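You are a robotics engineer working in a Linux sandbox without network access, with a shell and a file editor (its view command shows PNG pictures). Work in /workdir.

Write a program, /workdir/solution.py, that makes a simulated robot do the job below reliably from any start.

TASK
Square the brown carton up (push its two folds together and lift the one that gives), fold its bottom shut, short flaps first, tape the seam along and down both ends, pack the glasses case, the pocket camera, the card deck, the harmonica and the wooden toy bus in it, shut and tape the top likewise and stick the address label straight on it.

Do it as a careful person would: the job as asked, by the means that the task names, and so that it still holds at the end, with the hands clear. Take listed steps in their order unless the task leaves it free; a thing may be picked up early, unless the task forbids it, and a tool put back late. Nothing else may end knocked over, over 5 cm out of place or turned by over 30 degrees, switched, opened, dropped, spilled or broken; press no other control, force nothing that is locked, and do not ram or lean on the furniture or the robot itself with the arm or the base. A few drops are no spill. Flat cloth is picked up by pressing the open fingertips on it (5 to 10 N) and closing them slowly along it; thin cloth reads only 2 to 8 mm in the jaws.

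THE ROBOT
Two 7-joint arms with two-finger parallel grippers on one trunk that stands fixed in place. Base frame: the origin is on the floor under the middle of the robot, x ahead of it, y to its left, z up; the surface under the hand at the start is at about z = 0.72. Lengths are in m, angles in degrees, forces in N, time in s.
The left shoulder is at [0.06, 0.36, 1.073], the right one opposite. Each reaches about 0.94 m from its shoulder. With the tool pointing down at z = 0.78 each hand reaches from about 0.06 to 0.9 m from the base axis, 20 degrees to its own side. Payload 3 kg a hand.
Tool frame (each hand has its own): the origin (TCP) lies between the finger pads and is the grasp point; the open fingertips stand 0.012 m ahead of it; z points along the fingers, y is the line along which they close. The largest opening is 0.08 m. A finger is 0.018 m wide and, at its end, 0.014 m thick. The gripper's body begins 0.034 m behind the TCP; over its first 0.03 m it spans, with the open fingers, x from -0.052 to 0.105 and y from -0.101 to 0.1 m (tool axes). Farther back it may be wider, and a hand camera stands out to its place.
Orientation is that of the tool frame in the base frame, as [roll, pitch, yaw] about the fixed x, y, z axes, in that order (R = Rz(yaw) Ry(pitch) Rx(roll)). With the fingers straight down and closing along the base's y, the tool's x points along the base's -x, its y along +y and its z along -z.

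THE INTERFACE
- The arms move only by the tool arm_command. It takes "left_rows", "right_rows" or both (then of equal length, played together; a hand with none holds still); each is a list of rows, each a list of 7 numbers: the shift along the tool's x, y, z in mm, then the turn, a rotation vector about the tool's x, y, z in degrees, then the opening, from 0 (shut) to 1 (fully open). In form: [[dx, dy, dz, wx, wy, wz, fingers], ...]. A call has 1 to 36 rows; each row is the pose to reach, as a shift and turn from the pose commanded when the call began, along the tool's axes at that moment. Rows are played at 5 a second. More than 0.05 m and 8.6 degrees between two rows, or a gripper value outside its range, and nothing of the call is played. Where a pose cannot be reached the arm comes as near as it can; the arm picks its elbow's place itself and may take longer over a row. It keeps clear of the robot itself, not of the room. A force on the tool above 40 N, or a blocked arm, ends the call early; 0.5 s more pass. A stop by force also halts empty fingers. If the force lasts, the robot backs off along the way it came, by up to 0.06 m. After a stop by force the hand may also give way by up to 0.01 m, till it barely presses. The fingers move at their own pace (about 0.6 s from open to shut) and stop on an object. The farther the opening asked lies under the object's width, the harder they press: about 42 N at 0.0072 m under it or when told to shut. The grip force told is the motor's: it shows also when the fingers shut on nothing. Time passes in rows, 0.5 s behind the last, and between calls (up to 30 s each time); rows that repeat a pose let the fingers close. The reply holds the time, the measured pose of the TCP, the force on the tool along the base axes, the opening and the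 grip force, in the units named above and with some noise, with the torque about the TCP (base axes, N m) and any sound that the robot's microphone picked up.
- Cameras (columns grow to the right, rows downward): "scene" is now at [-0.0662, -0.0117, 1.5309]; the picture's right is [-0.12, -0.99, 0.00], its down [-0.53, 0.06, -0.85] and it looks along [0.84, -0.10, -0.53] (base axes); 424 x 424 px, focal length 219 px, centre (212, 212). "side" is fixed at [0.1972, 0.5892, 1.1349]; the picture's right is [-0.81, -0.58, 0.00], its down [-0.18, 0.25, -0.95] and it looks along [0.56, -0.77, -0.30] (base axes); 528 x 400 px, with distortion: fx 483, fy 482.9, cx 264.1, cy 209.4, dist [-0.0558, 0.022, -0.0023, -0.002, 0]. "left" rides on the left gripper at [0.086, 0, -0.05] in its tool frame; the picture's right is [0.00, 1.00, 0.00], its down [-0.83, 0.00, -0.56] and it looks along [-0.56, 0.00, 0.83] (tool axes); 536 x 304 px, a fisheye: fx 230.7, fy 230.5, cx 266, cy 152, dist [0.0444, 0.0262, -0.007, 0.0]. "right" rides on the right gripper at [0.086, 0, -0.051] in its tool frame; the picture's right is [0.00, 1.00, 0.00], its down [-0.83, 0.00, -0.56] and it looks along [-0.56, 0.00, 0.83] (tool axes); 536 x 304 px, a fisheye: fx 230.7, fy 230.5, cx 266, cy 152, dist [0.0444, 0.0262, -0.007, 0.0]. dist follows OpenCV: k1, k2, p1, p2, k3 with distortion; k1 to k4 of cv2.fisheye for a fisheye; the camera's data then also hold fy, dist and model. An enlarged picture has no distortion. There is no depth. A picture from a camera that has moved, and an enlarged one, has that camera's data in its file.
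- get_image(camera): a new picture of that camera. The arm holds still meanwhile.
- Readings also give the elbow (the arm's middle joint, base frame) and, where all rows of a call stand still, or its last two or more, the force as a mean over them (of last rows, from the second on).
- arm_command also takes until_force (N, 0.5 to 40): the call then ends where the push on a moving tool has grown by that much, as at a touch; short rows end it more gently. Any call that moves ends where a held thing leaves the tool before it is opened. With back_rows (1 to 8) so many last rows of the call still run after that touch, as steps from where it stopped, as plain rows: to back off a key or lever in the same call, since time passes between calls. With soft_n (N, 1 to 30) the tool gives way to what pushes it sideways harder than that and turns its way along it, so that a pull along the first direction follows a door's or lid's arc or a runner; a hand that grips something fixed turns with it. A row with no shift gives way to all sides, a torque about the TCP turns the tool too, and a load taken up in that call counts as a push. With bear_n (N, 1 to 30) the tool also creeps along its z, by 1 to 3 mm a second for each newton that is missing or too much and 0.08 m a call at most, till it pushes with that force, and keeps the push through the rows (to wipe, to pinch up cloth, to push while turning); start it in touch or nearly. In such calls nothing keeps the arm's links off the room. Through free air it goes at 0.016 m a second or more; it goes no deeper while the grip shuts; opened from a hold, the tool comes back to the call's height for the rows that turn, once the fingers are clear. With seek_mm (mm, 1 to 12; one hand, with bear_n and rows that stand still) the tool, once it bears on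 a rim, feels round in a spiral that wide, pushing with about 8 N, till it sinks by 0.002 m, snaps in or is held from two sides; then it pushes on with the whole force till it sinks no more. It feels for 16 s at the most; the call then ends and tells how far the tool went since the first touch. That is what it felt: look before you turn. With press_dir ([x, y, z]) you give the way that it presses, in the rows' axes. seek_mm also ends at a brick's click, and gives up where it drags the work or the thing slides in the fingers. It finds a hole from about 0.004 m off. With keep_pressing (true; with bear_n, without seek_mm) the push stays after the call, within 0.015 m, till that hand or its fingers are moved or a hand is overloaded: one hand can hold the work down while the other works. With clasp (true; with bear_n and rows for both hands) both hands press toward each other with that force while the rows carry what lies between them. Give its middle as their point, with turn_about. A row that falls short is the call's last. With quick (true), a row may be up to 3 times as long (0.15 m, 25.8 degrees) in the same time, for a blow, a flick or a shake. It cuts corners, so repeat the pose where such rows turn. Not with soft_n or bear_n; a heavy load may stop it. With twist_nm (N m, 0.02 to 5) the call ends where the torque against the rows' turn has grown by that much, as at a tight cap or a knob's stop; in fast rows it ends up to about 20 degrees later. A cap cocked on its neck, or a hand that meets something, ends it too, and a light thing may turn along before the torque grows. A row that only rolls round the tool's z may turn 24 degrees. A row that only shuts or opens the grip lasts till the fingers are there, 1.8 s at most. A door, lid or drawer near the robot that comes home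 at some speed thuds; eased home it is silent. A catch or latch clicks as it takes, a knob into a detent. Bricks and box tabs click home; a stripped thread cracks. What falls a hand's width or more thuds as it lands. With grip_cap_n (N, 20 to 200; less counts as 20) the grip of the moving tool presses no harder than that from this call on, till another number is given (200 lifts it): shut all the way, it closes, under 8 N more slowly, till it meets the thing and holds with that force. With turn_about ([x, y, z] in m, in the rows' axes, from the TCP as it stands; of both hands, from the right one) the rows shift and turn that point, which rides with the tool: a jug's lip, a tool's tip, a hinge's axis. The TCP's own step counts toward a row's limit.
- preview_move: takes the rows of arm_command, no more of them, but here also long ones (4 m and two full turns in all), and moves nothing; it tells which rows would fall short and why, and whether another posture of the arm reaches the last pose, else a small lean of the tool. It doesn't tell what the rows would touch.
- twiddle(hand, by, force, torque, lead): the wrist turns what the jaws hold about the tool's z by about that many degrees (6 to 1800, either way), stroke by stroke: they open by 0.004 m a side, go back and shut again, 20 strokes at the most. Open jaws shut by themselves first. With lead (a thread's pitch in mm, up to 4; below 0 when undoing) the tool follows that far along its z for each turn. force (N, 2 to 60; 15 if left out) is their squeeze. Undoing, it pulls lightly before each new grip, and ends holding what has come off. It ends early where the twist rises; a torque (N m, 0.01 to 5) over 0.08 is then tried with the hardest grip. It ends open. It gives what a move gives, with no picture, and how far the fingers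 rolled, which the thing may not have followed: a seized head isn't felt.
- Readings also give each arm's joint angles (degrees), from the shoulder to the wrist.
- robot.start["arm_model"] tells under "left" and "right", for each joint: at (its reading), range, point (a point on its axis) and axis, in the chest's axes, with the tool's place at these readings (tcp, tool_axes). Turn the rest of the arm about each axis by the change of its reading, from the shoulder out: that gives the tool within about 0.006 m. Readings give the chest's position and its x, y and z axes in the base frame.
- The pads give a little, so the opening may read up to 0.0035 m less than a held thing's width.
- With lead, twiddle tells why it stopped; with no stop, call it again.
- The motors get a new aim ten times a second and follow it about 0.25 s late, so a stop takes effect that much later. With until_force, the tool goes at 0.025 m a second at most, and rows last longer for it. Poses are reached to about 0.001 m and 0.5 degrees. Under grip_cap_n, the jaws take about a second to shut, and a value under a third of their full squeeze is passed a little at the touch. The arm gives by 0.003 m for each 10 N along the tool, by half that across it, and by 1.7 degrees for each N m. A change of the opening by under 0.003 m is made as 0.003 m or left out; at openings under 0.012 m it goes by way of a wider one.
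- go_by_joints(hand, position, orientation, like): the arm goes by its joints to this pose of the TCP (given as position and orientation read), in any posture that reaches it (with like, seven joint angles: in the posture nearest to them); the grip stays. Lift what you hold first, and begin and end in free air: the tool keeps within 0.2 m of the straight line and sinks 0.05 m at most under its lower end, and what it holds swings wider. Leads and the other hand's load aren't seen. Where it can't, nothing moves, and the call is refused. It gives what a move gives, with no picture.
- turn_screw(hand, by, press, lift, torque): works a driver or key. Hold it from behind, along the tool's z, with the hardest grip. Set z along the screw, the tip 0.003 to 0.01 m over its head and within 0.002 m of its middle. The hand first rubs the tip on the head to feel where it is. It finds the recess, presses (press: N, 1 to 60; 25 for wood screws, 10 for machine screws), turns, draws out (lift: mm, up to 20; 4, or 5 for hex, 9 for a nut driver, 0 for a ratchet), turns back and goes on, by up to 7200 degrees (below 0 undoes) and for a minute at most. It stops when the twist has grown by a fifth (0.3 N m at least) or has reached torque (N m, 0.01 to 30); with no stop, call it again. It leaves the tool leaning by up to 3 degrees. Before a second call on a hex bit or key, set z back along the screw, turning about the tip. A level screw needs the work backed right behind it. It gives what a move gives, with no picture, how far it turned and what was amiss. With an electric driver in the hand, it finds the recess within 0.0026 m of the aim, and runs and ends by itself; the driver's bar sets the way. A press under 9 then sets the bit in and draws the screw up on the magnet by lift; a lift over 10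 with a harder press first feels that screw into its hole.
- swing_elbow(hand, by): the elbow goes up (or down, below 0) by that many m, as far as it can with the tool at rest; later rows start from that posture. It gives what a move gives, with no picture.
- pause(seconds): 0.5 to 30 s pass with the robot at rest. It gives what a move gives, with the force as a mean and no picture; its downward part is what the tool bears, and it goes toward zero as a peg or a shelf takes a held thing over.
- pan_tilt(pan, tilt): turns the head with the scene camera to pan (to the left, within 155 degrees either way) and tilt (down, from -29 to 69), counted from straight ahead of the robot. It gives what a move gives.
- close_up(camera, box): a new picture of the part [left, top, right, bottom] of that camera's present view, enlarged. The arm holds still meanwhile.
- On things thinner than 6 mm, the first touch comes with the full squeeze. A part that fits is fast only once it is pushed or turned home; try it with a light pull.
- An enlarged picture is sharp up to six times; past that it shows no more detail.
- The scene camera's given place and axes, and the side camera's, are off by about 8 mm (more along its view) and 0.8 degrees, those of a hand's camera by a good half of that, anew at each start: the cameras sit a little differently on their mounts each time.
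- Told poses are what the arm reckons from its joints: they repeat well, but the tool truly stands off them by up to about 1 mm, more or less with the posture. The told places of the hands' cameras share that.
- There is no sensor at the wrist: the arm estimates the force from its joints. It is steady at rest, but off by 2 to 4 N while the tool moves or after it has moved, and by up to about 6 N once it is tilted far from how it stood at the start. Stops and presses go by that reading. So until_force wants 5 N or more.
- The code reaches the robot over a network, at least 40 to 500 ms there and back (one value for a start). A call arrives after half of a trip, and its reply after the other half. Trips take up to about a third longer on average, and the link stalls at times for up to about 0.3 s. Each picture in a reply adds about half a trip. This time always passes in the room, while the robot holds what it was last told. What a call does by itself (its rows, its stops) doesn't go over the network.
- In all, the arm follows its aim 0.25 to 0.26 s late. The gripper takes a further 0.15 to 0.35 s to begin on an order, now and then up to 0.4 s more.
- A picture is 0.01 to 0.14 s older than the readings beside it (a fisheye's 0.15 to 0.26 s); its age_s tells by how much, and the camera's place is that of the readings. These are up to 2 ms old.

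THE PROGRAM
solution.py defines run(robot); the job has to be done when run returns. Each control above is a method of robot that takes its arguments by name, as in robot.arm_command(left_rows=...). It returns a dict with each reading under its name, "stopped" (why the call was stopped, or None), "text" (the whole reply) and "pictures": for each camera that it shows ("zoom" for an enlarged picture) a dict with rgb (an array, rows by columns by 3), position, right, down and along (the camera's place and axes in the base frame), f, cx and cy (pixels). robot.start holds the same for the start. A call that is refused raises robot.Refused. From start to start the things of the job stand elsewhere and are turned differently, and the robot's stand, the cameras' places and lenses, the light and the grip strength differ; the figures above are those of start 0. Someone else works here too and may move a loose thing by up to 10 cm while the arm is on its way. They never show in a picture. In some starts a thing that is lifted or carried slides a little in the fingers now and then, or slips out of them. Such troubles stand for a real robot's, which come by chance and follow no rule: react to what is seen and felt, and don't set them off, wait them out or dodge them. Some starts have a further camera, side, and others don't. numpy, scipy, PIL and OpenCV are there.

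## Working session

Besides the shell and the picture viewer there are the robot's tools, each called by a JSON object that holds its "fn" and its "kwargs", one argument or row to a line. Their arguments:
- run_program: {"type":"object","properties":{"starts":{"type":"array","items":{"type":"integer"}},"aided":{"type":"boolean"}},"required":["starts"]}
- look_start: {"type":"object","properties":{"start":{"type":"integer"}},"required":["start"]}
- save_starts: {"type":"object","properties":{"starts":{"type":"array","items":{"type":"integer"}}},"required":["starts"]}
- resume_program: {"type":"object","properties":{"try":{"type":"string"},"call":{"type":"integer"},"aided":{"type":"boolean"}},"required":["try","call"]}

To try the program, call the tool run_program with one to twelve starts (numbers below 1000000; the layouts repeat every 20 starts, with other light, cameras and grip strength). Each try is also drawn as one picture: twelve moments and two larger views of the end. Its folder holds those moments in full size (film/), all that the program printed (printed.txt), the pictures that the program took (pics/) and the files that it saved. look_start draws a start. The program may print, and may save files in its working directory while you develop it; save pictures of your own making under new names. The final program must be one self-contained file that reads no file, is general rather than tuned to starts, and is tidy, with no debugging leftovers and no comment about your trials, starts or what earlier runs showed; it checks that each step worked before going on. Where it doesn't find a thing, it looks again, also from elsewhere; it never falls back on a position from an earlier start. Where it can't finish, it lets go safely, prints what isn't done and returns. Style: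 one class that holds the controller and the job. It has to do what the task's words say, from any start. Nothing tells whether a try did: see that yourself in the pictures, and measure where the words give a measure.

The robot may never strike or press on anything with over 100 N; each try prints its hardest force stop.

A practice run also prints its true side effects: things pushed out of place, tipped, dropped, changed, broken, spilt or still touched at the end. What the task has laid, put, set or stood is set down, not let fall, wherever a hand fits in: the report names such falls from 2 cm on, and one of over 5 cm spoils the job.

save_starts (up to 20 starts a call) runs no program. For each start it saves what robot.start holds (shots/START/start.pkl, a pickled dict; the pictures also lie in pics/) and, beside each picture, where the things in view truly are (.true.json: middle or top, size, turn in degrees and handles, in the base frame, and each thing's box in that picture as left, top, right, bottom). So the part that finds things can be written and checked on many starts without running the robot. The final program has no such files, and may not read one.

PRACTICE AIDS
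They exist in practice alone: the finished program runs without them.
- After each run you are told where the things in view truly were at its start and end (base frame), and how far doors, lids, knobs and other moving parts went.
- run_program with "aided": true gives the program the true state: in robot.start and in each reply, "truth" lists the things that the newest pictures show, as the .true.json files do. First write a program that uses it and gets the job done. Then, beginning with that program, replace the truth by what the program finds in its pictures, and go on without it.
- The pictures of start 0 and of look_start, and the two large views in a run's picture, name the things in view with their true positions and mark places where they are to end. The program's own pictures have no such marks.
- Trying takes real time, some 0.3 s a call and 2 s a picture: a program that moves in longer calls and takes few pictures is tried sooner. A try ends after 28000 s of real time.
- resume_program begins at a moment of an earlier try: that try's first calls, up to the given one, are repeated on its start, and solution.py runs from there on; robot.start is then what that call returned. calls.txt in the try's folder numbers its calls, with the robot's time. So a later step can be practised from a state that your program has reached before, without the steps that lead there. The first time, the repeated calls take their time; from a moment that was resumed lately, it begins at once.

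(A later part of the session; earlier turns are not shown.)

```bash
cd /workdir; cat w/src/c_vision.py
```

```text
# ------------------------------------------------------------------------------------------ vision

def make_view(camera, picture):
    """A picture with its camera's data, and how green each pixel is."""
    rgb = picture["rgb"].astype(np.float32)
    smooth = cv2.GaussianBlur(rgb, (0, 0), 0.8)
    green = (smooth[..., 1] - smooth[..., [0, 2]].max(-1)) / (smooth[..., 1] + 12)
    level = np.median(green[green > 0.08]) if np.mean(green > 0.08) > 0.01 else 0.2
    return dict(camera=camera, rgb=rgb, green=np.clip(green / level * 1.6 - 0.2, 0, 1).astype(np.float32),
                eye=np.array(picture["position"], float),
                axes=np.column_stack([picture["right"], picture["down"], picture["along"]]),
                focal=np.array([picture["f"], picture.get("fy", picture["f"])]),
                centre=np.array([picture["cx"], picture["cy"]]) - 0.5,
                dist=picture["dist"] if picture.get("model") == "fisheye" else None, blind=[])


def corrected(view, error):
    """The view with its camera shifted and turned along its own axes."""
    turn = Rotation.from_rotvec(error[3:], degrees=True).as_matrix()
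    return dict(view, eye=view["eye"] + view["axes"] @ error[:3], axes=view["axes"] @ turn)


def project(view, points):
    ray = (points - view["eye"]) @ view["axes"]
    if view["dist"] is None:
        return view["centre"] + view["focal"] * ray[..., :2] / np.maximum(ray[..., 2:], 1e-3)
    radius = np.linalg.norm(ray[..., :2], axis=-1, keepdims=True) + 1e-12
    angle = np.minimum(np.arctan2(radius, ray[..., 2:]), 1.6)
    bent = angle * (1 + sum(k * angle ** (2 * i + 2) for i, k in enumerate(view["dist"])))
    return view["centre"] + view["focal"] * ray[..., :2] * bent / radius


def in_picture(view, pixels, margin=0):
    height, width = view["green"].shape
    inside = np.all((pixels >= margin) & (pixels <= [width - 1 - margin, height - 1 - margin]), -1)
    if view["dist"] is not None:
        inside &= np.linalg.norm(pixels - view["centre"], axis=-1) < 1.1 * view["focal"][0]
    return inside


def lookup(image, pixels):
    pixels = pixels.astype(np.float32)
    return cv2.remap(image, pixels[..., 0], pixels[..., 1], cv2.INTER_LINEAR, borderMode=cv2.BORDER_REPLICATE)


def corners_of(bodies):
    return np.vstack([solid.reshape(-1, 3) for body in bodies for solid in body])


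def outline(view, bodies, others=(), spacing=0.005):
    """Points on the visible outlines of bodies, each of which is a list of solids of one colour.

    A point is given by two indices into the stacked corners, its fraction of the way between them, the
    outward direction across the line of sight, and the number of its body.
    """
    eye, found, first = view["eye"], [], 0
    solids = [(number, solid) for number, body in enumerate(bodies) for solid in body]
    for number, solid in solids:
        n = solid.shape[1]
        normals, offsets = faces(solid)
        front = normals @ eye > offsets
        for k in range(n):
            j = (k + 1) % n
            for a, b, f, g in ((k, j, k, n), (n + k, n + j, k, n + 1), (j, n + j, k, j)):
                if front[f] != front[g]:
                    found.append((first + a, first + b, number, *(normals[f] + normals[g])))
        first += 2 * n
    found = np.array(found)
    corners, ends = corners_of(bodies), found[:, :2].astype(int)
    counts = (np.linalg.norm(corners[ends[:, 1]] - corners[ends[:, 0]], axis=1) / spacing + 0.25).astype(int)
    fraction = np.concatenate([(np.arange(c) + 0.5) / max(c, 1) for c in counts])[:, None]
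    found, ends = np.repeat(found, counts, 0), np.repeat(ends, counts, 0)
    run = corners[ends[:, 1]] - corners[ends[:, 0]]
    points = corners[ends[:, 0]] + run * fraction
    sight = unit(points - eye)
    out = unit(np.cross(run, sight))
    out *= np.sign(np.sum(out * found[:, 3:], 1))[:, None]
    keep = in_picture(view, project(view, points), 4)
    for number, solid in solids + [(-1, solid) for solid in [*others, *view["blind"]]]:
        depth = np.where(found[:, 2:3] == number, 0.012, -0.012)
        for beside in (0.0005, 0.004):
            keep &= ~hides(solid, eye, points + out * beside + sight * depth)
    return dict(ends=ends[keep], fraction=fraction[keep], points=points[keep], out=out[keep],
                along=unit(run[keep]), body=found[keep, 2].astype(int))


def edge_strength(view, line, offsets):
    """Colour contrast and the rise in green, outward across outline points, at offsets in pixels."""
    pixels = project(view, line["points"])
    along = unit(project(view, line["points"] + line["along"] * 1e-4) - pixels)
    normal = along[:, ::-1] * [1, -1]
    gain = np.sum((project(view, line["points"] + line["out"] * 1e-4) - pixels) * normal, 1) / 1e-4
    normal *= np.sign(gain)[:, None]
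    track = pixels[:, None] + normal[:, None] * offsets[:, None]

    def sample(image, shift):
        return sum(lookup(image, track + (normal * shift + along * s)[:, None]) for s in (-1.2, 0, 1.2)) / 3

    inner, outer = sample(view["rgb"], -0.9), sample(view["rgb"], 0.9)
    contrast = np.linalg.norm(outer - inner, axis=-1) / (np.linalg.norm(outer + inner, axis=-1) / 2 + 100)
    return pixels, normal, np.abs(gain), contrast, sample(view["green"], 2.5) - sample(view["green"], -2.5)


def match(view, line, reach, polarity, plain):
    """The likeliest edge within reach of each outline point, with a weight for it."""
    distance = np.linalg.norm(line["points"] - view["eye"], axis=1)
    span = np.maximum(reach * view["focal"][0] / distance, 2.0)
    offsets = np.arange(-np.ceil(span.max()) - 1, np.ceil(span.max()) + 1.1, 0.5)
    pixels, normal, gain, contrast, rise = edge_strength(view, line, offsets)
    trust = np.clip(rise * polarity[:, None], 0, 1) + plain
    peak = (contrast >= np.roll(contrast, 1, 1)) & (contrast > np.roll(contrast, -1, 1))
    score = np.sqrt(contrast) * trust * peak * np.clip(1 - 0.6 * (offsets / span[:, None]) ** 2, 0, 1)
    score[np.abs(offsets) > span[:, None]] = 0
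    rows, best = np.arange(len(pixels)), np.clip(score.argmax(1), 1, len(offsets) - 2)
    before, here, after = (contrast[rows, best + k] for k in (-1, 0, 1))
    offset = offsets[best] + np.clip(0.25 * (before - after) / (before - 2 * here + after - 1e-9), -0.5, 0.5)
    weight = (score[rows, best] > 0) * np.minimum(trust[rows, best], 1) * np.clip(here / 0.08 - 0.25, 0, 1)
    return dict(line, normal=normal, target=pixels + normal * offset[:, None], weight=weight, gain=gain)


def fit(views, model, guess, spread, reaches, others=(), plain=0.0, lens=None, inside_green=0):
    """Move the model's parameters till its outlines lie on edges in the views.

    spread tells how far each parameter may be off, reaches how far edges are sought in each round,
    plain what an edge counts that has no green behind it. lens(values, view) gives a view whose camera
    depends on the parameters. The first inside_green bodies are green themselves. Returns the values
    and the length of outline, as a share of the visible one, that met an edge.
    """
    guess, spread = np.array(guess, float), np.array(spread, float)
    lens = lens or (lambda values, view: view)
    values, share = guess.copy(), 0.0
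    for reach in reaches:
        bodies, matches = model(values), []
        for view in views:
            line = outline(lens(values, view), bodies, others)
            if len(line["points"]):
                polarity = np.where(line["body"] < inside_green, -1, 1)
                matches.append((view, match(lens(values, view), line, reach, polarity, plain)))
        if not matches:
            return values, 0.0
        weight = np.concatenate([m["weight"] for _, m in matches])
        gain = np.concatenate([m["gain"] for _, m in matches])

        def misses(trial):
            corners, found = corners_of(model(trial)), []
            for view, m in matches:
                points = corners[m["ends"][:, 0]] * (1 - m["fraction"]) + corners[m["ends"][:, 1]] * m["fraction"]
                found.append(np.sum((project(lens(trial, view), points) - m["target"]) * m["normal"], 1))
            return np.concatenate(found)

        miss = misses(values)
        slopes = np.column_stack([(misses(values + step) - miss) / 0.01 for step in np.diag(spread * 0.01)])
        scale, change = np.maximum(reach * gain / 3, 0.6), np.zeros(len(guess))
        for _ in range(8):
            trust = 0.3 * weight / (1 + ((miss + slopes @ change) / scale) ** 2) ** 2 / scale ** 2
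            normal = slopes.T @ (slopes * trust[:, None]) + np.eye(len(guess))
            change = np.linalg.solve(normal, -slopes.T @ (trust * miss) - (values - guess) / spread)
        values = values + change * spread
        close = np.abs(miss + slopes @ change) < np.maximum(0.002 * gain, 1.0)
        share = float(np.mean(close * (weight > 0.15)))
    return values, share


def plan_of(views, centre, reach, z, layers, cell, others=()):
    """Layers of each view laid onto a level grid; not a number where the view doesn't show the place."""
    xs, ys = (np.arange(c - r, c + r, cell) for c, r in zip(centre[:2], np.broadcast_to(reach, 2)))
    grid = np.stack([*np.meshgrid(xs, ys, indexing="ij"), np.full((len(xs), len(ys)), z)], -1)
    plans = []
    for view in views:
        pixels = project(view, grid)
        seen = in_picture(view, pixels)
        for solid in [*view["blind"], *others]:
            seen[seen] = ~hides(solid, view["eye"], grid[seen])
        plans.append([np.where(seen, lookup(layer, pixels), np.nan) for layer in layers(view)])
    return grid, np.array(plans)


def mean_plan(*arguments):
    grid, plans = plan_of(*arguments)
    return grid, np.nansum(plans, 0) / np.maximum(np.sum(~np.isnan(plans), 0), 1)


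def best_place(grid, inside, around, length, width, angles, rim=0.012, disc=(0, 0, 0)):
    """The place and angle of a shape with the most of inside under it and of around about it, and its score.

    The shape is a rectangle, with a disc (x, y, radius) joined to it.
    """
    cell = grid[1, 0, 0] - grid[0, 0, 0]
    half = int((max(np.hypot(length, width) / 2, np.hypot(*disc[:2]) + disc[2]) + 1.5 * rim) / cell) + 1
    x, y = np.mgrid[-half:half + 1, -half:half + 1] * cell
    best = (-np.inf,)
    for angle in angles:
        u, v = x * cos(angle) + y * sin(angle), y * cos(angle) - x * sin(angle)
        beyond = np.minimum(np.maximum(np.abs(u) - length / 2, np.abs(v) - width / 2),
                            np.hypot(u - disc[0], v - disc[1]) - disc[2])
        score = sum(cv2.filter2D(layer.astype(np.float32), -1, (mask / mask.sum()).astype(np.float32),
                                 borderType=cv2.BORDER_CONSTANT)
                    for layer, mask in ((inside, (beyond < 0) * (1 + 3.0 * (beyond > -rim))),
                                        (around, (beyond > 0) & (beyond < rim))))
        k = np.unravel_index(score.argmax(), score.shape)
        best = max(best, (float(score[k]), grid[k][0], grid[k][1], angle))
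    return np.array(best[1:]), best[0]


def colour_layer(view, colour):
    """How well each pixel has a colour, from 0 to 1."""
    plain = {"green": view["green"], "not green": 1 - view["green"], "light": view["rgb"].min(-1) / 255}
    if colour in plain:
        return plain[colour]
    rgb = cv2.GaussianBlur(view["rgb"], (0, 0), 1.0)
    red, green, blue = rgb.transpose(2, 0, 1)
    top = rgb.max(-1) + 12
    excess = {"red": (red - np.maximum(green, blue) - np.maximum(green - blue, 0) / 2) / top - 0.14,
              "blue": (blue - np.maximum(red, green)) / top - 0.1,
              "yellow": (np.minimum(red, green) - blue - np.abs(red - green)) / top - 0.08,
              "grey": 0.32 - (rgb.max(-1) - rgb.min(-1)) / top,
              "dark": 0.65 - top / 267}[colour]
    return np.clip(excess / 0.16, 0, 1) * (1 - view["green"])


def find_board(views, z):
    """The work board's x, y, direction, depth and length, or None."""
    grid, (green,) = mean_plan(views, (0.75, 0.0), (0.45, 1.0), z,
                               lambda view: [view["green"] * view["rgb"][..., 1]], 0.005)
    mask = cv2.morphologyEx((green > max(0.4 * np.percentile(green, 97), 30)).astype(np.uint8), cv2.MORPH_OPEN,
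                            np.ones((3, 3)))
    count, labels, stats, _ = cv2.connectedComponentsWithStats(cv2.dilate(mask, np.ones((13, 13))))
    if count < 2:
        return None
    points = grid[(labels == 1 + stats[1:, cv2.CC_STAT_AREA].argmax()) & (mask > 0)]
    (x, y), sides, angle = cv2.minAreaRect(points[:, :2].astype(np.float32))
    return np.array([x, y, wrap(angle + 90 * (sides[0] > sides[1])), *sorted(sides)]) if max(sides) > 0.6 else None


def calibrate(views, board, floor):
    """Fit the board, the flat carton and the cameras' errors together.

    Returns the board's values and height, the carton's values, the errors and the share that agrees.
    """
    grid, (green,) = mean_plan(views, board, (0.25, 0.5), floor + 0.008, lambda view: [view["green"]], 0.004)
    flat, _ = best_place(grid, 1 - green, green, 2 * (CREASE_LONG + FLAP), 2 * (HALF_LONG + HALF_SHORT),
                         board[2] + np.arange(-30, 31, 3))

    def model(values):
        return [placed([block(values[3], values[4], -0.009, 0)], at(values, values[5]), rz(values[2])),
                carton_body("lying", [*values[6:9], 2.0], values[5])]

    def errors(values):
        return dict(zip(CAMERAS, values[9:].reshape(3, 6)))

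    spread = np.r_[0.02, 0.02, 2, 0.02, 0.02, 0.02, 0.02, 0.02, 3, np.repeat([0.005, 0.5, 0.005, 0.5, 0.012, 0.8], 3)]
    values, share = fit(views, model, np.r_[board, floor + 0.005, flat, np.zeros(18)], spread,
                        (0.025, 0.018, 0.012, 0.008, 0.005, 0.003, 0.002), inside_green=1,
                        lens=lambda values, view: corrected(view, errors(values)[view["camera"]]))
    return values[:5], values[5], np.r_[values[6:9], 2.0, np.zeros(4)], errors(values), share


def find_thing(views, name, centre, reach, floor, others):
    """The place (x, y, direction) of one of the goods, the gun or the label near a centre, or None."""
    def plan(z, *colours):
        return mean_plan(views, centre, reach, floor + z, lambda view: [colour_layer(view, c) for c in colours],
                         0.003, others)

    if name == "tape gun":
        grid, (red,) = plan(0.05, "red")
        handle, score = best_place(grid, 1.6 * red, -1.6 * red, 0.125, 0.024, range(-180, 180, 5),
                                   disc=(0.123, 0.0273, 0.038))
        guess, plain = np.r_[handle[:2] + 0.0395 * heading(handle[2])[:2], handle[2]], 0.4
    elif name == "label":
        grid, (dark, grey, light) = plan(LABEL_HEIGHT, "dark", "grey", "light")
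        guess, score = best_place(grid, grey + 2 * light - 1, grey * dark - 2 * light, LABEL_LENGTH, LABEL_WIDTH,
                                  range(-40, 41, 4))
        plain = 1.0
    else:
        length, width, height = GOODS[name]["size"]
        grid, (green, other, colour) = plan(height * 0.85, "green", "not green", GOODS[name]["colour"])
        guess, score = best_place(grid, colour + other - green - 1, green - colour, length, width, range(0, 180, 6))
        plain = 0.3
    starts = [(guess, (0.01, 0.006, 0.004, 0.0025))]
    if np.linalg.norm(guess[:2] - centre[:2]) < 0.015 and abs(wrap(guess[2] - centre[2])) < 12:
        starts.append((np.r_[centre[:2], wrap(centre[2], guess[2])], (0.004, 0.003, 0.0025)))
    place, share = max((fit(views, lambda values: thing_bodies(name, values, floor), start, (0.01, 0.01, 5), reaches,
                            others, plain) for start, reaches in starts), key=lambda result: result[1])
    return place if share * score > 0.6 else None


def flap_angles(views, form, values, floor, others):
    """For each upper flap in turn, the angle at which its free edges show best and no board shows through it."""
    values, angles, steps = values.copy(), np.arange(-70.0, 101, 2), np.linspace(0.05, 0.95, 10)
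    spots = np.array([(s, 1) for s in np.linspace(0.03, 0.97, 20)] + [(e, s) for e in (0, 1) for s in steps[3:]]
                     + list(product(steps[1::2], (0.55, 0.85))))
    edge = np.arange(len(spots)) < 34
    for flap in (0, 2, 1, 3):
        if flap % 2 and values[[4, 6]].min() > 60:
            values[4 + flap] = 90
            continue
        solids = carton_body(form, values, floor)
        rings = np.mean(placed([flap_solid(values[3], flap, 1, angle) for angle in angles],
                               at(values, floor + MIDDLE[form]), rz(values[2])), 1)
        run, reach = rings[:, 1:2] - rings[:, :1], rings[:, 3:] - rings[:, :1]
        points = rings[:, :1] + run * spots[:, :1] + reach * spots[:, 1:]
        along = unit(np.where(spots[:, 1:] == 1, run, reach)).reshape(-1, 3)
        points, score = points.reshape(-1, 3), -np.minimum(np.abs(angles - values[4 + flap]) / 8, 3)
        for view in views:
            sight = unit(points - view["eye"])
            seen = in_picture(view, project(view, points), 4)
            for solid in solids[:3 * flap + 1] + solids[3 * flap + 2:] + [*others, *view["blind"]]:
                seen &= ~hides(solid, view["eye"], points - sight * 0.004)
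            line = dict(points=points, along=along, out=unit(np.cross(along, sight)))
            offsets = np.linspace(-1, 1, 7) * 0.003 * view["focal"][0] / np.linalg.norm(points[0] - view["eye"])
            pixels, _, _, contrast, _ = edge_strength(view, line, offsets)
            sharp = np.clip(contrast * (1 - 0.4 * np.linspace(-1, 1, 7) ** 2) / 0.08, 0, 1).max(1) - 0.55
            green = lookup(view["green"], pixels[None])[0]
            score += (seen * np.where(np.tile(edge, len(angles)), sharp, -2 * green)).reshape(len(angles), -1).sum(1)
        values[4 + flap] = angles[score.argmax()]
    return values


def fit_carton(views, form, guess, floor, others):
    """The carton's values (see carton_body) near a guess, and how much of its outline agrees with the views."""
    def model(values):
        return [carton_body(form, values, floor)]

    def refine(values):
        return fit(views, model, values, (0.01, 0.01, 3, 3, 3, 3, 3, 3), (0.006, 0.004, 0.003), others, 0.3)

    rough, _ = fit(views, model, guess, (0.02, 0.02, 5, 4, 2, 2, 2, 2), (0.02, 0.012, 0.007), others, 0.15)
    if form == "lying":
        return refine(rough)
    kept, sought = refine(rough), refine(flap_angles(views, form, rough, floor, others))
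    return sought if sought[1] > kept[1] + 0.01 else kept


def footprint(views, form, guess, reach, floor):
    """The guess, moved to where the carton hides the board."""
    grid, plans = plan_of(views, guess, reach, floor + 0.004, lambda view: [view["green"]], 0.004)
    free = np.nan_to_num(plans[:, 0]).max(0)
    if form == "lying":
        size = 2 * (CREASE_LONG + FLAP), 2 * (HALF_LONG + HALF_SHORT * max(cos(guess[3]), 0) ** 3 + CARD)
    else:
        size = 2 * (HALF_LONG + CARD), 2 * (HALF_SHORT + CARD)
    place, _ = best_place(grid, -2 * free, free, *size, guess[2] + np.arange(-87, 90, 3), 0.016)
    return np.r_[place, guess[3:]]


def patch(view, image, centre, u, v):
    """The mean of a view's image over a patch that spans u and v either way from its centre."""
    steps = np.linspace(-1, 1, 9)[:, None]
    return lookup(image, project(view, centre + steps[:, None] * u + steps * v)).mean((0, 1))


def stripe(view, centre, along, across):
    """By what part the colour about a point of the seam stands out from that on both sides of it."""
    left, first, second, right = (np.log(patch(view, view["rgb"], centre + across * aside, along * 0.006,
                                               across * 0.005) + 3) for aside in (-0.04, -0.011, 0.011, 0.04))
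    steps = np.array([first - left, second - right])
    return float(np.maximum(steps.min(0), -steps.max(0)).max())
```

```bash
cd /workdir; sed -n 1,480p w/src/d_job.py
```

```text
# --------------------------------------------------------------------------------------------- job

class CartonJob:
    """Drives both arms through the job and looks at the work before and after each step."""

    def __init__(self, robot):
        self.robot, self.reading, self.sounds = robot, robot.start, []
        self.pose = {hand: self.measured(hand) for hand in HANDS}
        self.camera_error = {camera: np.zeros(6) for camera in CAMERAS}
        self.scene = self.board = self.carton = self.last_seen = self.load = self.gun_home = None
        self.floor, self.form, self.places, self.packed, self.stopped_grasps = 0.72, "lying", {}, [], []
        self.taped = self.labelled = False
        self.gun_slide, self.far_skew, self.roller = 0.0, 0.0, np.zeros(4)

    def steps(self):
        return [("find the work", self.survey),
                ("square the carton up", self.square_up),
                ("stand it bottom up", self.stand_up),
                ("fold the short bottom flaps", self.fold_short_flaps),
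                ("turn it for taping", lambda: self.turn_to(TAPE_PLACE)),
                ("fold the long bottom flaps", self.fold_long_flaps),
                ("tape the bottom", self.tape_seam),
                ("set it upright", self.turn_over),
                ("spread its long flaps", self.spread_long_flaps),
                ("turn it for packing", lambda: self.turn_to(PACK_PLACE)),
                *[("pack the " + name, lambda name=name: self.pack(name)) for name in GOODS],
                ("fold the short top flaps", self.fold_short_flaps),
                ("turn it for taping", lambda: self.turn_to(TAPE_PLACE)),
                ("fold the long top flaps", self.fold_long_flaps),
                ("tape the top", self.tape_seam),
                ("stick the label on", self.stick_label),
                ("take the hands away", self.park)]

    def run(self):
        steps = self.steps()
        for number, (_, step) in enumerate(steps):
            try:
                step()
            except (RuntimeError, self.robot.Refused) as trouble:
                print("Gave up (%s). Not done: %s." % (trouble, "; ".join(name for name, _ in steps[number:])))
                self.back_off()
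                return
        print("The carton is packed, taped and labelled.")

    def until(self, done, act, look=None, tries=3):
        """Act and look till the work is done; an attempt that meets trouble is broken off."""
        reason = "it didn't work"
        for _ in range(tries):
            if done():
                return
            try:
                act()
            except RuntimeError as trouble:
                reason = trouble
                print("Trying again:", trouble)
                self.back_off()
            (look or self.see_carton)()
        if not done():
            raise RuntimeError(reason)

    # Motion. A pose is the TCP's position, the tool's axes and the opening from 0 to 1.

    def measured(self, hand):
        turn = Rotation.from_euler("xyz", self.reading[hand + "_orientation"], degrees=True).as_matrix()
        return np.array(self.reading[hand + "_position"], float), turn, min(1.0, self.gap(hand) / 0.08)

    def gap(self, hand):
        return self.reading[hand + "_finger_gap"]

    def force(self, hand):
        return np.array(self.reading[hand + "_contact_force"], float)

    def wait(self, seconds=0.5):
        self.reading = self.robot.pause(seconds=seconds)

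    def move(self, left=None, right=None, step=0.04, turn=8.0, **options):
        """Run one hand or both together to a pose or through a list of poses, by so much a row at most."""
        tables = {hand: np.array([np.r_[p, split_turn(hand, axes), opening] for p, axes, opening in
                                  [self.pose[hand], *(keys if isinstance(keys, list) else [keys])]])
                  for hand, keys in zip(HANDS, (left, right)) if keys is not None}
        change = np.diff(np.array(list(tables.values())), axis=1)
        counts = np.maximum(np.linalg.norm(change[..., :3], axis=-1) / step,
                            (np.linalg.norm(change[..., 3:6], axis=-1) + np.abs(change[..., 6])) / turn).max(0)
        counts = np.maximum(np.ceil(counts - 1e-6), 1).astype(int)
        paths = {hand: [(row[:3], join_turn(row[3:7]), end[7]) for start, end, n in zip(table, table[1:], counts)
                        for row in np.linspace(start, end, n + 1)[1:]] for hand, table in tables.items()}
        for first in range(0, counts.sum(), 36):
            self.play({hand: path[first:first + 36] for hand, path in paths.items()}, options)

    def play(self, paths, options):
        """One arm command. Raises RuntimeError where it is stopped or falls short."""
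        rows = {}
        for hand, path in paths.items():
            origin, axes, _ = self.pose[hand]
            rows[hand + "_rows"] = [np.r_[(p - origin) @ axes * 1000, Rotation.from_matrix(axes.T @ turn).as_rotvec(
                degrees=True), opening].tolist() for p, turn, opening in path]
        self.reading = self.robot.arm_command(**rows, **options)
        lines = self.reading["text"].split("\n")
        self.sounds += [word.strip(",.;") for line in lines if line.startswith("heard") for word in line.split()]
        trouble = self.reading["stopped"] or next((line for line in lines if "short by" in line), None)
        for hand, path in paths.items():
            self.pose[hand] = (*self.measured(hand)[:2], path[0][2]) if trouble else path[-1]
        if trouble:
            raise RuntimeError(trouble)

    def move_together(self, pairs, **options):
        """Run both hands through a list of pairs of poses."""
        self.move([pair[0] for pair in pairs], [pair[1] for pair in pairs], **options)

    def move_hand(self, hand, keys, **options):
        self.move(**{hand: keys}, **options)

    def shift(self, hand, by, **options):
        self.move_hand(hand, moved(self.pose[hand], by), **options)

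    def set_fingers(self, hand, opening, rows=4, **options):
        self.move_hand(hand, [moved(self.pose[hand], opening=opening)] * rows, **options)

    def lower(self, hand, pose, slack=0.012):
        """Set a load down: go slowly toward a pose, and stop a little short of it if the load is borne there."""
        try:
            self.move_hand(hand, pose, step=0.005, until_force=7)
        except RuntimeError:
            if np.linalg.norm(self.pose[hand][0] - pose[0]) > slack:
                raise

    def raise_elbow(self, hand):
        """The elbows drift aside as the arms work; on top they keep the forearms clear of the flaps."""
        joints = np.array(self.reading[hand + "_joint angles"], float)
        if abs(joints[2]) > 10:
            position, turn, _ = self.pose[hand]
            like = joints + joints[2] * np.array([cos(joints[1]), 0, -1, 0, sin(joints[1]), 0, 0])
            self.reading = self.robot.go_by_joints(hand=hand, position=position.tolist(), like=like.tolist(),
                                                   orientation=Rotation.from_matrix(turn).as_euler("xyz", True).tolist())

    def bear_down(self, hand, pose, force):
        """Press down with a force, from a pose that about touches; returns how far under it the hand ends."""
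        self.move_hand(hand, moved(pose, UP * 0.008), step=0.01)
        free, depth = self.force(hand)[2], 0.001
        for _ in range(7):
            self.move_hand(hand, moved(pose, UP * -depth), step=0.003)
            missing = force + free - self.force(hand)[2]
            if abs(missing) < 1.5:
                break
            depth += np.clip(missing / 2300, -0.004, 0.004)
        return (pose[0] - self.pose[hand][0])[2]

    def settle(self):
        """Come to rest in free air, and make sure that the hands are where they are thought to be."""
        self.wait()
        for hand in HANDS:
            (position, turn, opening), (found, found_turn, _) = self.pose[hand], self.measured(hand)
            twist = np.degrees(Rotation.from_matrix(turn.T @ found_turn).magnitude())
            if np.linalg.norm(self.force(hand)) < 8 and (np.linalg.norm(found - position) > 0.003 or twist > 1.5):
                self.pose[hand] = found, found_turn, opening

    def raised(self, hand, height):
        """The hand's pose, lifted to a height if it is lower."""
        return within_reach(hand, moved(self.pose[hand], UP * max(height - self.pose[hand][0][2], 0)))

    def parked(self, hand):
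        return np.array([0.54, -0.18 + 0.46 * SIDE[hand], 1.1]), rz(-30 * SIDE[hand]) @ DOWN, 1.0

    def park(self):
        self.move(*map(self.parked, HANDS))

    def take(self, hand, name, pose, width, grip):
        """Go down to a grasp, shut the fingers, lift, and feel whether the thing is in them."""
        self.move_hand(hand, moved(pose, UP * 0.055))
        self.stopped_grasps.append(pose)
        self.move_hand(hand, pose, step=0.01, until_force=10)
        self.stopped_grasps.pop()
        self.set_fingers(hand, 0.0, 7, grip_cap_n=grip)
        self.load = hand, name, self.places.pop(name), pose
        self.shift(hand, UP * 0.06, step=0.012)
        if abs(self.gap(hand) - width) > 0.012:
            raise RuntimeError("no proper hold on the " + name)

    def set_down(self, hand, name, place, pose):
        """Set the load down at a place, coming from well above unless the hand is over it already."""
        if np.linalg.norm(self.pose[hand][0][:2] - pose[0][:2]) > 0.02:
            self.move_hand(hand, [within_reach(hand, moved(pose, UP * 0.24, 0.0)), moved(pose, UP * 0.1, 0.0)])
        self.move_hand(hand, moved(pose, UP * 0.03, 0.0), step=0.015)
        self.lower(hand, moved(pose, UP * 0.001, 0.0), 0.025)
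        self.set_fingers(hand, pose[2])
        self.load, self.places[name] = None, place
        self.shift(hand, UP * 0.08)

    def back_off(self):
        """Put a load back where it was taken; ease the fingers open, draw each hand back and lift it."""
        for hand in HANDS:
            with suppress(RuntimeError, self.robot.Refused):
                self.wait()
                if self.load and self.load[0] == hand and self.gap(hand) > 0.008:
                    if np.linalg.norm(self.pose[hand][0][:2] - self.load[3][0][:2]) > 0.02:
                        rise = np.clip(self.floor + 0.4 - self.pose[hand][0][2], 0.1, 0.2)
                        self.move_hand(hand, within_reach(hand, moved(self.pose[hand], UP * rise, 0.0)), step=0.02)
                        self.raise_elbow(hand)
                    self.set_down(*self.load)
            for stage in range(3):
                position, turn, opening = self.pose[hand]
                target = [(position, turn, min(1.0, self.gap(hand) / 0.08 + 0.12)),
                          (position - turn[:, 2] * 0.04, turn, opening),
                          (at(position, max(position[2], self.carton_top() + 0.06)), turn, opening)][stage]
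                with suppress(RuntimeError, self.robot.Refused):
                    self.move_hand(hand, [target] * 3, step=0.02)
        self.load = None

    # Looking.

    def look(self, camera, centre=None, size=None):
        """A calibrated view, without the hands; the scene camera's is enlarged to a size about a centre."""
        if centre is None:
            picture = self.robot.get_image(camera=camera)["pictures"][camera]
        else:
            half = size / 2 * self.scene["focal"][0] / np.linalg.norm(centre - self.scene["eye"])
            box = np.clip(np.tile(project(self.scene, centre), 2) + [-half, -half, half, half], 0,
                          min(self.scene["green"].shape))
            picture = self.robot.close_up(camera=camera, box=[int(v) for v in box])["pictures"]["zoom"]
        view = corrected(make_view(camera, picture), self.camera_error[camera])
        for hand in HANDS:
            position, turn, opening = self.measured(hand)
            view["blind"] += placed(hand_solids(opening)[:3 if hand == camera else None], position, turn)
            if camera == "scene":
                elbow = np.array(self.reading[hand + "_elbow"])
                forearm = wrist(position, turn, elbow)[0] - elbow
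                view["blind"] += placed([block(0.15, 0.15, -0.05, 0.45, bevel=0.04)], elbow, frame(forearm, UP))
        return view

    def survey(self):
        """Find the board, calibrate the cameras on it and on the flat carton, and find the other things."""
        self.move(*[(at(self.pose[hand][0], 1.08), self.pose[hand][1], 1.0) for hand in HANDS])
        self.move(*[moved(self.parked(hand), [0, 0.08 * SIDE[hand], -0.05]) for hand in HANDS])
        for pan in (-14, 15, -45):
            self.reading = self.robot.pan_tilt(pan=pan, tilt=42)
            self.wait()
            self.scene = self.look("scene")
            views = [self.look("scene", at(0.76 * heading(pan), self.floor), 1.25)]
            self.board = find_board(views, self.floor)
            if self.board is not None:
                break
        else:
            raise RuntimeError("no work board in sight")
        for aside in (0.0, 0.06):
            views += self.look_around(HANDS, aside)
            if self.study(views):
                return
        raise RuntimeError("no flat carton on the board")

    def look_around(self, hands, aside):
        """Views of the whole board from the hands, which keep so much farther from its middle."""
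        views = []
        for x, left, right, z, yaw, tilt in ((0.66, 0.31, -0.24, 1.0, 0, 12), (0.72, 0.33, -0.29, 0.99, -80, 5),
                                             (0.65, 0.31, -0.27, 0.94, 0, 32), (0.69, 0.25, -0.25, 0.98, 75, 18)):
            self.move(**{hand: (np.array([x - aside, self.board[1] + y + aside * SIDE[hand], z + aside]),
                                grasp_turn(yaw * SIDE[hand], tilt), 1.0)
                         for hand, y in zip(HANDS, (left, right)) if hand in hands})
            self.settle()
            views += [self.look(hand) for hand in hands]
        return views

    def study(self, views):
        """Calibrate on the board and the flat carton, and find the other things; returns whether that fitted."""
        board, floor, carton, errors, share = calibrate(views, self.board, self.floor)
        if share > 0.5:
            self.board, self.floor, self.carton, self.camera_error = board, floor, carton, errors
            self.last_seen = self.form, carton.copy()
            self.take_stock([corrected(view, errors[view["camera"]]) for view in views[1:]])
        return share > 0.5

    def take_stock(self, views):
        """Find whatever isn't packed yet, anywhere on the board; returns the names of what was found."""
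        earlier, self.places = self.places, {}
        found = [name for name in THINGS if name not in self.packed and self.find(name, views, self.board, (0.28, 0.56))]
        self.places = {**earlier, **self.places}
        return found

    def find(self, name, views, centre, reach):
        place = find_thing(views, name, centre, reach, self.floor, self.carton_solids() + self.obstacles(name))
        if place is not None:
            self.places[name] = place
        return place is not None

    def search(self, name):
        """Look for a thing all over the board with the free hands, then from other places; returns whether it's there."""
        hands = [hand for hand in HANDS if self.force(hand)[2] < 8]
        for aside in (0.0, 0.06):
            self.move(**{hand: self.raised(hand, self.floor + 0.27) for hand in hands})
            if name in self.take_stock(self.look_around(hands, aside)):
                return True
        return False

    def place_of(self, name):
        if name not in self.places and not self.search(name):
            raise RuntimeError("the %s is not in sight" % name)
        return self.places[name]

    def approach(self, hand, name, lookout, grasp, distance):
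        """Look for a thing from above, then from just before its grasp, till both looks agree."""
        for _ in range(4):
            self.move_hand(hand, within_reach(hand, lookout(self.place_of(name))))
            self.wait()
            above = self.look(hand)
            if self.find(name, [above], self.places[name], 0.22):
                place = self.places[name]
                for other in [other for other in self.places if other not in (name, "label")]:
                    if np.linalg.norm(self.places[other][:2] - place[:2]) < 0.22:
                        self.find(other, [above], self.places[other], 0.19)
                pose = grasp()
                self.move_hand(hand, moved(pose, (UP - pose[1][:, 2]) * distance / 2))
                self.wait()
                close = self.look(hand)
                if self.find(name, [close], place, 0.22):
                    if (np.linalg.norm(self.places[name][:2] - place[:2]) < 0.015
                            and self.find(name, [above, close], place, 0.14)):
                        return
                    continue
            del self.places[name]
        raise RuntimeError("the %s is not where it was seen" % name)

    def obstacles(self, but=None):
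        return [solid for name, place in self.places.items() if name != but for solid in obstacle(name, place, self.floor)]

    def carton_solids(self):
        return carton_body(self.form, self.carton, self.floor)

    def carton_top(self):
        return self.floor + (2 * WALL_SHORT if self.form == "lying" else MIDDLE[self.form] + CREASE_LONG + FLAP)

    def crease(self, height=CREASE_LONG):
        """The point over the carton's middle that is level with its upper creases."""
        return at(self.carton, self.floor + MIDDLE[self.form] + height)

    def viewpoint(self, hand, farther=0.0):
        offset = np.array([-0.02 - farther, (0.17 + farther) * SIDE[hand], 0.1 + farther])
        return at(self.carton, self.carton_top()) + offset, rz((400 * farther - 90) * SIDE[hand]) @ DOWN, 1.0

    def see_carton(self):
        """Look at the carton with both hands and the head, and bring its form and values up to date."""
        for farther in (0.0, 0.07):
            self.move(*[within_reach(hand, self.viewpoint(hand, farther)) for hand in HANDS])
            for hand in HANDS:
                self.raise_elbow(hand)
            self.settle()
            views = [self.look(hand) for hand in HANDS]
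            views.append(self.look("scene", at(self.carton, self.floor + 0.1), 0.56 + 3 * farther))
            if self.judge_carton(views):
                return views
        raise RuntimeError("the carton can't be made out")

    def judge_carton(self, views):
        """Fit the carton as it is expected, else wherever it hides the board; returns whether it was found."""
        others, form = self.obstacles(), self.form
        values, share = fit_carton(views, form, self.carton, self.floor, others)
        guesses = [(self.form, self.carton), self.last_seen]
        if self.last_seen[0] == "lying":
            guesses += [("lying", np.r_[self.last_seen[1][:3], corner, 0, 0, 0, 0]) for corner in (2, *range(12, 100, 14))]
        for other, guess in guesses:
            if share < 0.72:
                trial, better = fit_carton(views, other, footprint(views, other, guess, 0.34, self.floor), self.floor, others)
                if better > share + (0.02 if other == form else 0.1):
                    form, values, share = other, trial, better
        if share > 0.52:
            self.form, self.carton, self.last_seen = form, values, (form, values.copy())
        return share > 0.52

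    def near(self, place, distance=0.025, angle=7):
        return np.linalg.norm(self.carton[:2] - place[:2]) < distance and abs(wrap(self.carton[2] - place[2])) < angle

    def face(self, direction):
        """Of the two ways along the carton, reckon with the one nearer to a direction."""
        if cos(self.carton[2] - direction) < 0:
            self.carton[4:] = np.roll(self.carton[4:], 2)
        self.carton[2] = wrap(self.carton[2], direction)
        return heading(self.carton[2]), heading(self.carton[2] + 90)

    # Squaring up and turning over.

    def square_up(self):
        self.see_carton()
        self.until(lambda: self.carton[3] > 78, self.push_folds)

    def push_folds(self):
        """Push the two folds together, lift the right one, and bend the walls past square for a while."""
        corner, axes = self.carton[3], rz(self.carton[2])
        table = np.array([(2, 31, 0, 0, 0, 0), (5, 28, 0, 0, 0, 0), (10, 22, 1, 0, 0, 0), (17, 18, 2, 0, 0, 3),
                          (25, 14, 3, 0.008, 0, 8), (35, 11, 3, 0.025, 0, 16), (45, 10, 3, 0.045, 8, 25),
                          (55, 10, 3, 0.065, 16, 33), (65, 11, 3, 0.085, 25, 40), (75, 12, 3, 0.095, 32, 44),
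                          (86, 12, 3, 0.095, 35, 45)])
        first = [np.interp(corner, table[:, 0], column) for column in table.T]
        fold = at(self.carton, 0) + axes @ [-0.037, HALF_LONG + HALF_SHORT * cos(corner) + first[3], 0]

        def fingers(angle, push, lift, slide, left_lean, right_lean):
            """Both shut hands at a corner angle, with a push along the short wall and a lift across it."""
            force = np.array([0, push * cos(angle) + lift * sin(angle), lift * cos(angle) - push * sin(angle)])
            left_turn, right_turn = rx(-left_lean) @ rz(-90) @ DOWN, rx(-right_lean) @ rz(90) @ DOWN
            stop = force[1] * np.interp(angle, [25, 35, 86], [1, 0.6, 0.3]) / 1800
            left = np.array([0, 0.009 + 0.004 * sin(2 * left_lean) - stop,
                             0.012 * cos(left_lean) + 0.009 * sin(left_lean) + np.interp(angle, [25, 50], [0.002, 0.006])])
            right = (np.array([0, -2 * (HALF_LONG + HALF_SHORT * cos(angle)), CARD + 2 * HALF_SHORT * sin(angle)])
                     + right_turn @ [0.009 + 0.003 * sin(min(angle, 90)), 0, -0.0045] + force / [1800, 1800, 3000])
            return [(at(fold, self.floor) + axes @ (p - [0, slide, 0]), axes @ turn, 0.0)
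                    for p, turn in ((left, left_turn), (right, right_turn))]

        def beside():
            return [moved(pose, axes @ [0, 0.011 * SIDE[hand], 0])
                    for hand, pose in zip(HANDS, fingers(corner, 0, 0, *first[3:]))]

        self.move(*[moved(pose, UP * 0.05) for pose in beside()])
        self.move(*[moved(pose, UP * 0.003) for pose in beside()], step=0.01, until_force=12)
        if corner < 5:
            self.move(*[[moved(pose, UP * -0.005)] * 3 for pose in beside()], step=0.002)
            self.touch_floor()
        self.move(*beside())
        self.move(*fingers(*first), step=0.0025)
        rest = table[table[:, 0] > corner + 1]
        self.move_together([fingers(*row) for row in tween([first, *rest], 36 * len(rest) // 10)])
        self.move(right=[fingers(angle, 13, 3, *table[-1, 3:])[1] for angle in (88, 90, 92)])
        self.move(left=[moved(self.pose["left"], by) for by in ([0, 0.025, 0.02], [0, 0.04, 0.06], [0, 0.2, 0.18])])
        self.move(right=[fingers(angle, np.interp(angle, [92, 100, 120, 135], [13, 11, 6, 2]), 3, *table[-1, 3:])[1]
                         for angle in range(93, 136, 2)])
        self.wait(30)
        self.move(right=[fingers(angle, 0, 0, *table[-1, 3:])[1] for angle in range(130, 79, -5)])
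        self.shift("right", [0, -0.03, 0.04])
        self.carton[:2], self.carton[3] = (fold + axes @ [0.037, -table[-1, 3] - HALF_LONG, 0])[:2], 88

    def touch_floor(self):
        """Take the board's height from the fingertips that are pressed on it."""
        felt = [self.measured(hand)[0][2] - 0.012 for hand in HANDS if self.force(hand)[2] > 4]
        if felt:
            self.floor = float(np.mean(felt))

    def roll(self, direction, half, height, angles, place, form):
        """Clasp the carton between the open hands, roll it about the line between them and set it down."""
        def clasp(centre, direction, angle, standoff):
            slope, poses = 12 * np.clip(cos(angle) / cos(45), -1, 1), []
            spoke = about(heading(direction), angle) @ -UP
            for hand in HANDS:
                inward = -SIDE[hand] * heading(direction)
                reach = half + standoff + 0.012 * cos(slope) + 0.009 * sin(slope)
                poses.append((centre - inward * reach, frame(inward * cos(slope) + spoke * sin(slope),
                                                             inward * sin(slope) - spoke * cos(slope)), 0.9))
            return poses

        first, last = angles
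        start, lifted, squeeze = at(self.carton, self.floor + height), self.floor + 0.191, -0.0065
        middle = HALF_SHORT + CARD if self.form == "lying" else MIDDLE[self.form]
        final = wrap(place[2], 90, 90)
        end = at(place, self.floor + MIDDLE[form] + 0.001) + about(heading(final), last - first) @ UP * (height - middle)
        self.move_together([clasp(at(start, lifted + 0.08), direction, max(first, -90), 0.06),
                            clasp(at(start, lifted + 0.01), direction, first, 0.04)])
        self.move(*clasp(start, direction, first, 0.02), step=0.02)
        self.move(*clasp(start, direction, first, squeeze), step=0.004)
        self.wait()
        if min(self.force(hand) @ heading(direction) * SIDE[hand] for hand in HANDS) < 4:
            raise RuntimeError("the carton is not between the hands")
        self.move(*clasp(at(start, lifted), direction, first, squeeze), step=0.02)
        self.move_together([clasp(at(row, lifted), *row[2:], squeeze) for row in tween(
            [(*start[:2], direction, first), (*end[:2], final, last)], (last - first) // 6)], turn=8.5)
        self.move(*clasp(end + UP * 0.007, final, last, squeeze), step=0.02)
        self.move(*clasp(end, final, last, squeeze), step=0.002)
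        self.move(*clasp(end, final, last, 0.02), step=0.006)
        self.form, self.carton = form, np.r_[place, self.carton[3], 0, 0, 0, 0]
        self.move(*clasp(at(end, self.carton_top() + 0.04), final, last, 0.06))

    def stand_up(self):
        self.until(lambda: self.form == "inverted",
                   lambda: self.roll(self.carton[2] + 90, WALL_LONG + CARD / 2, 0.111, (-45, 45), FOLD_PLACE, "inverted"))

    def turn_over(self):
        self.face(0)
        self.until(lambda: self.form == "upright",
                   lambda: self.roll((self.carton[2] + FLIP_PLACE[2]) / 2 + 90, WALL_SHORT + CARD / 2, 0.111, (-180, 0), FLIP_PLACE, "upright"))

    def turn_to(self, place):
        self.until(lambda: self.near(place), lambda: self.swing(place))

    def swing(self, place):
```

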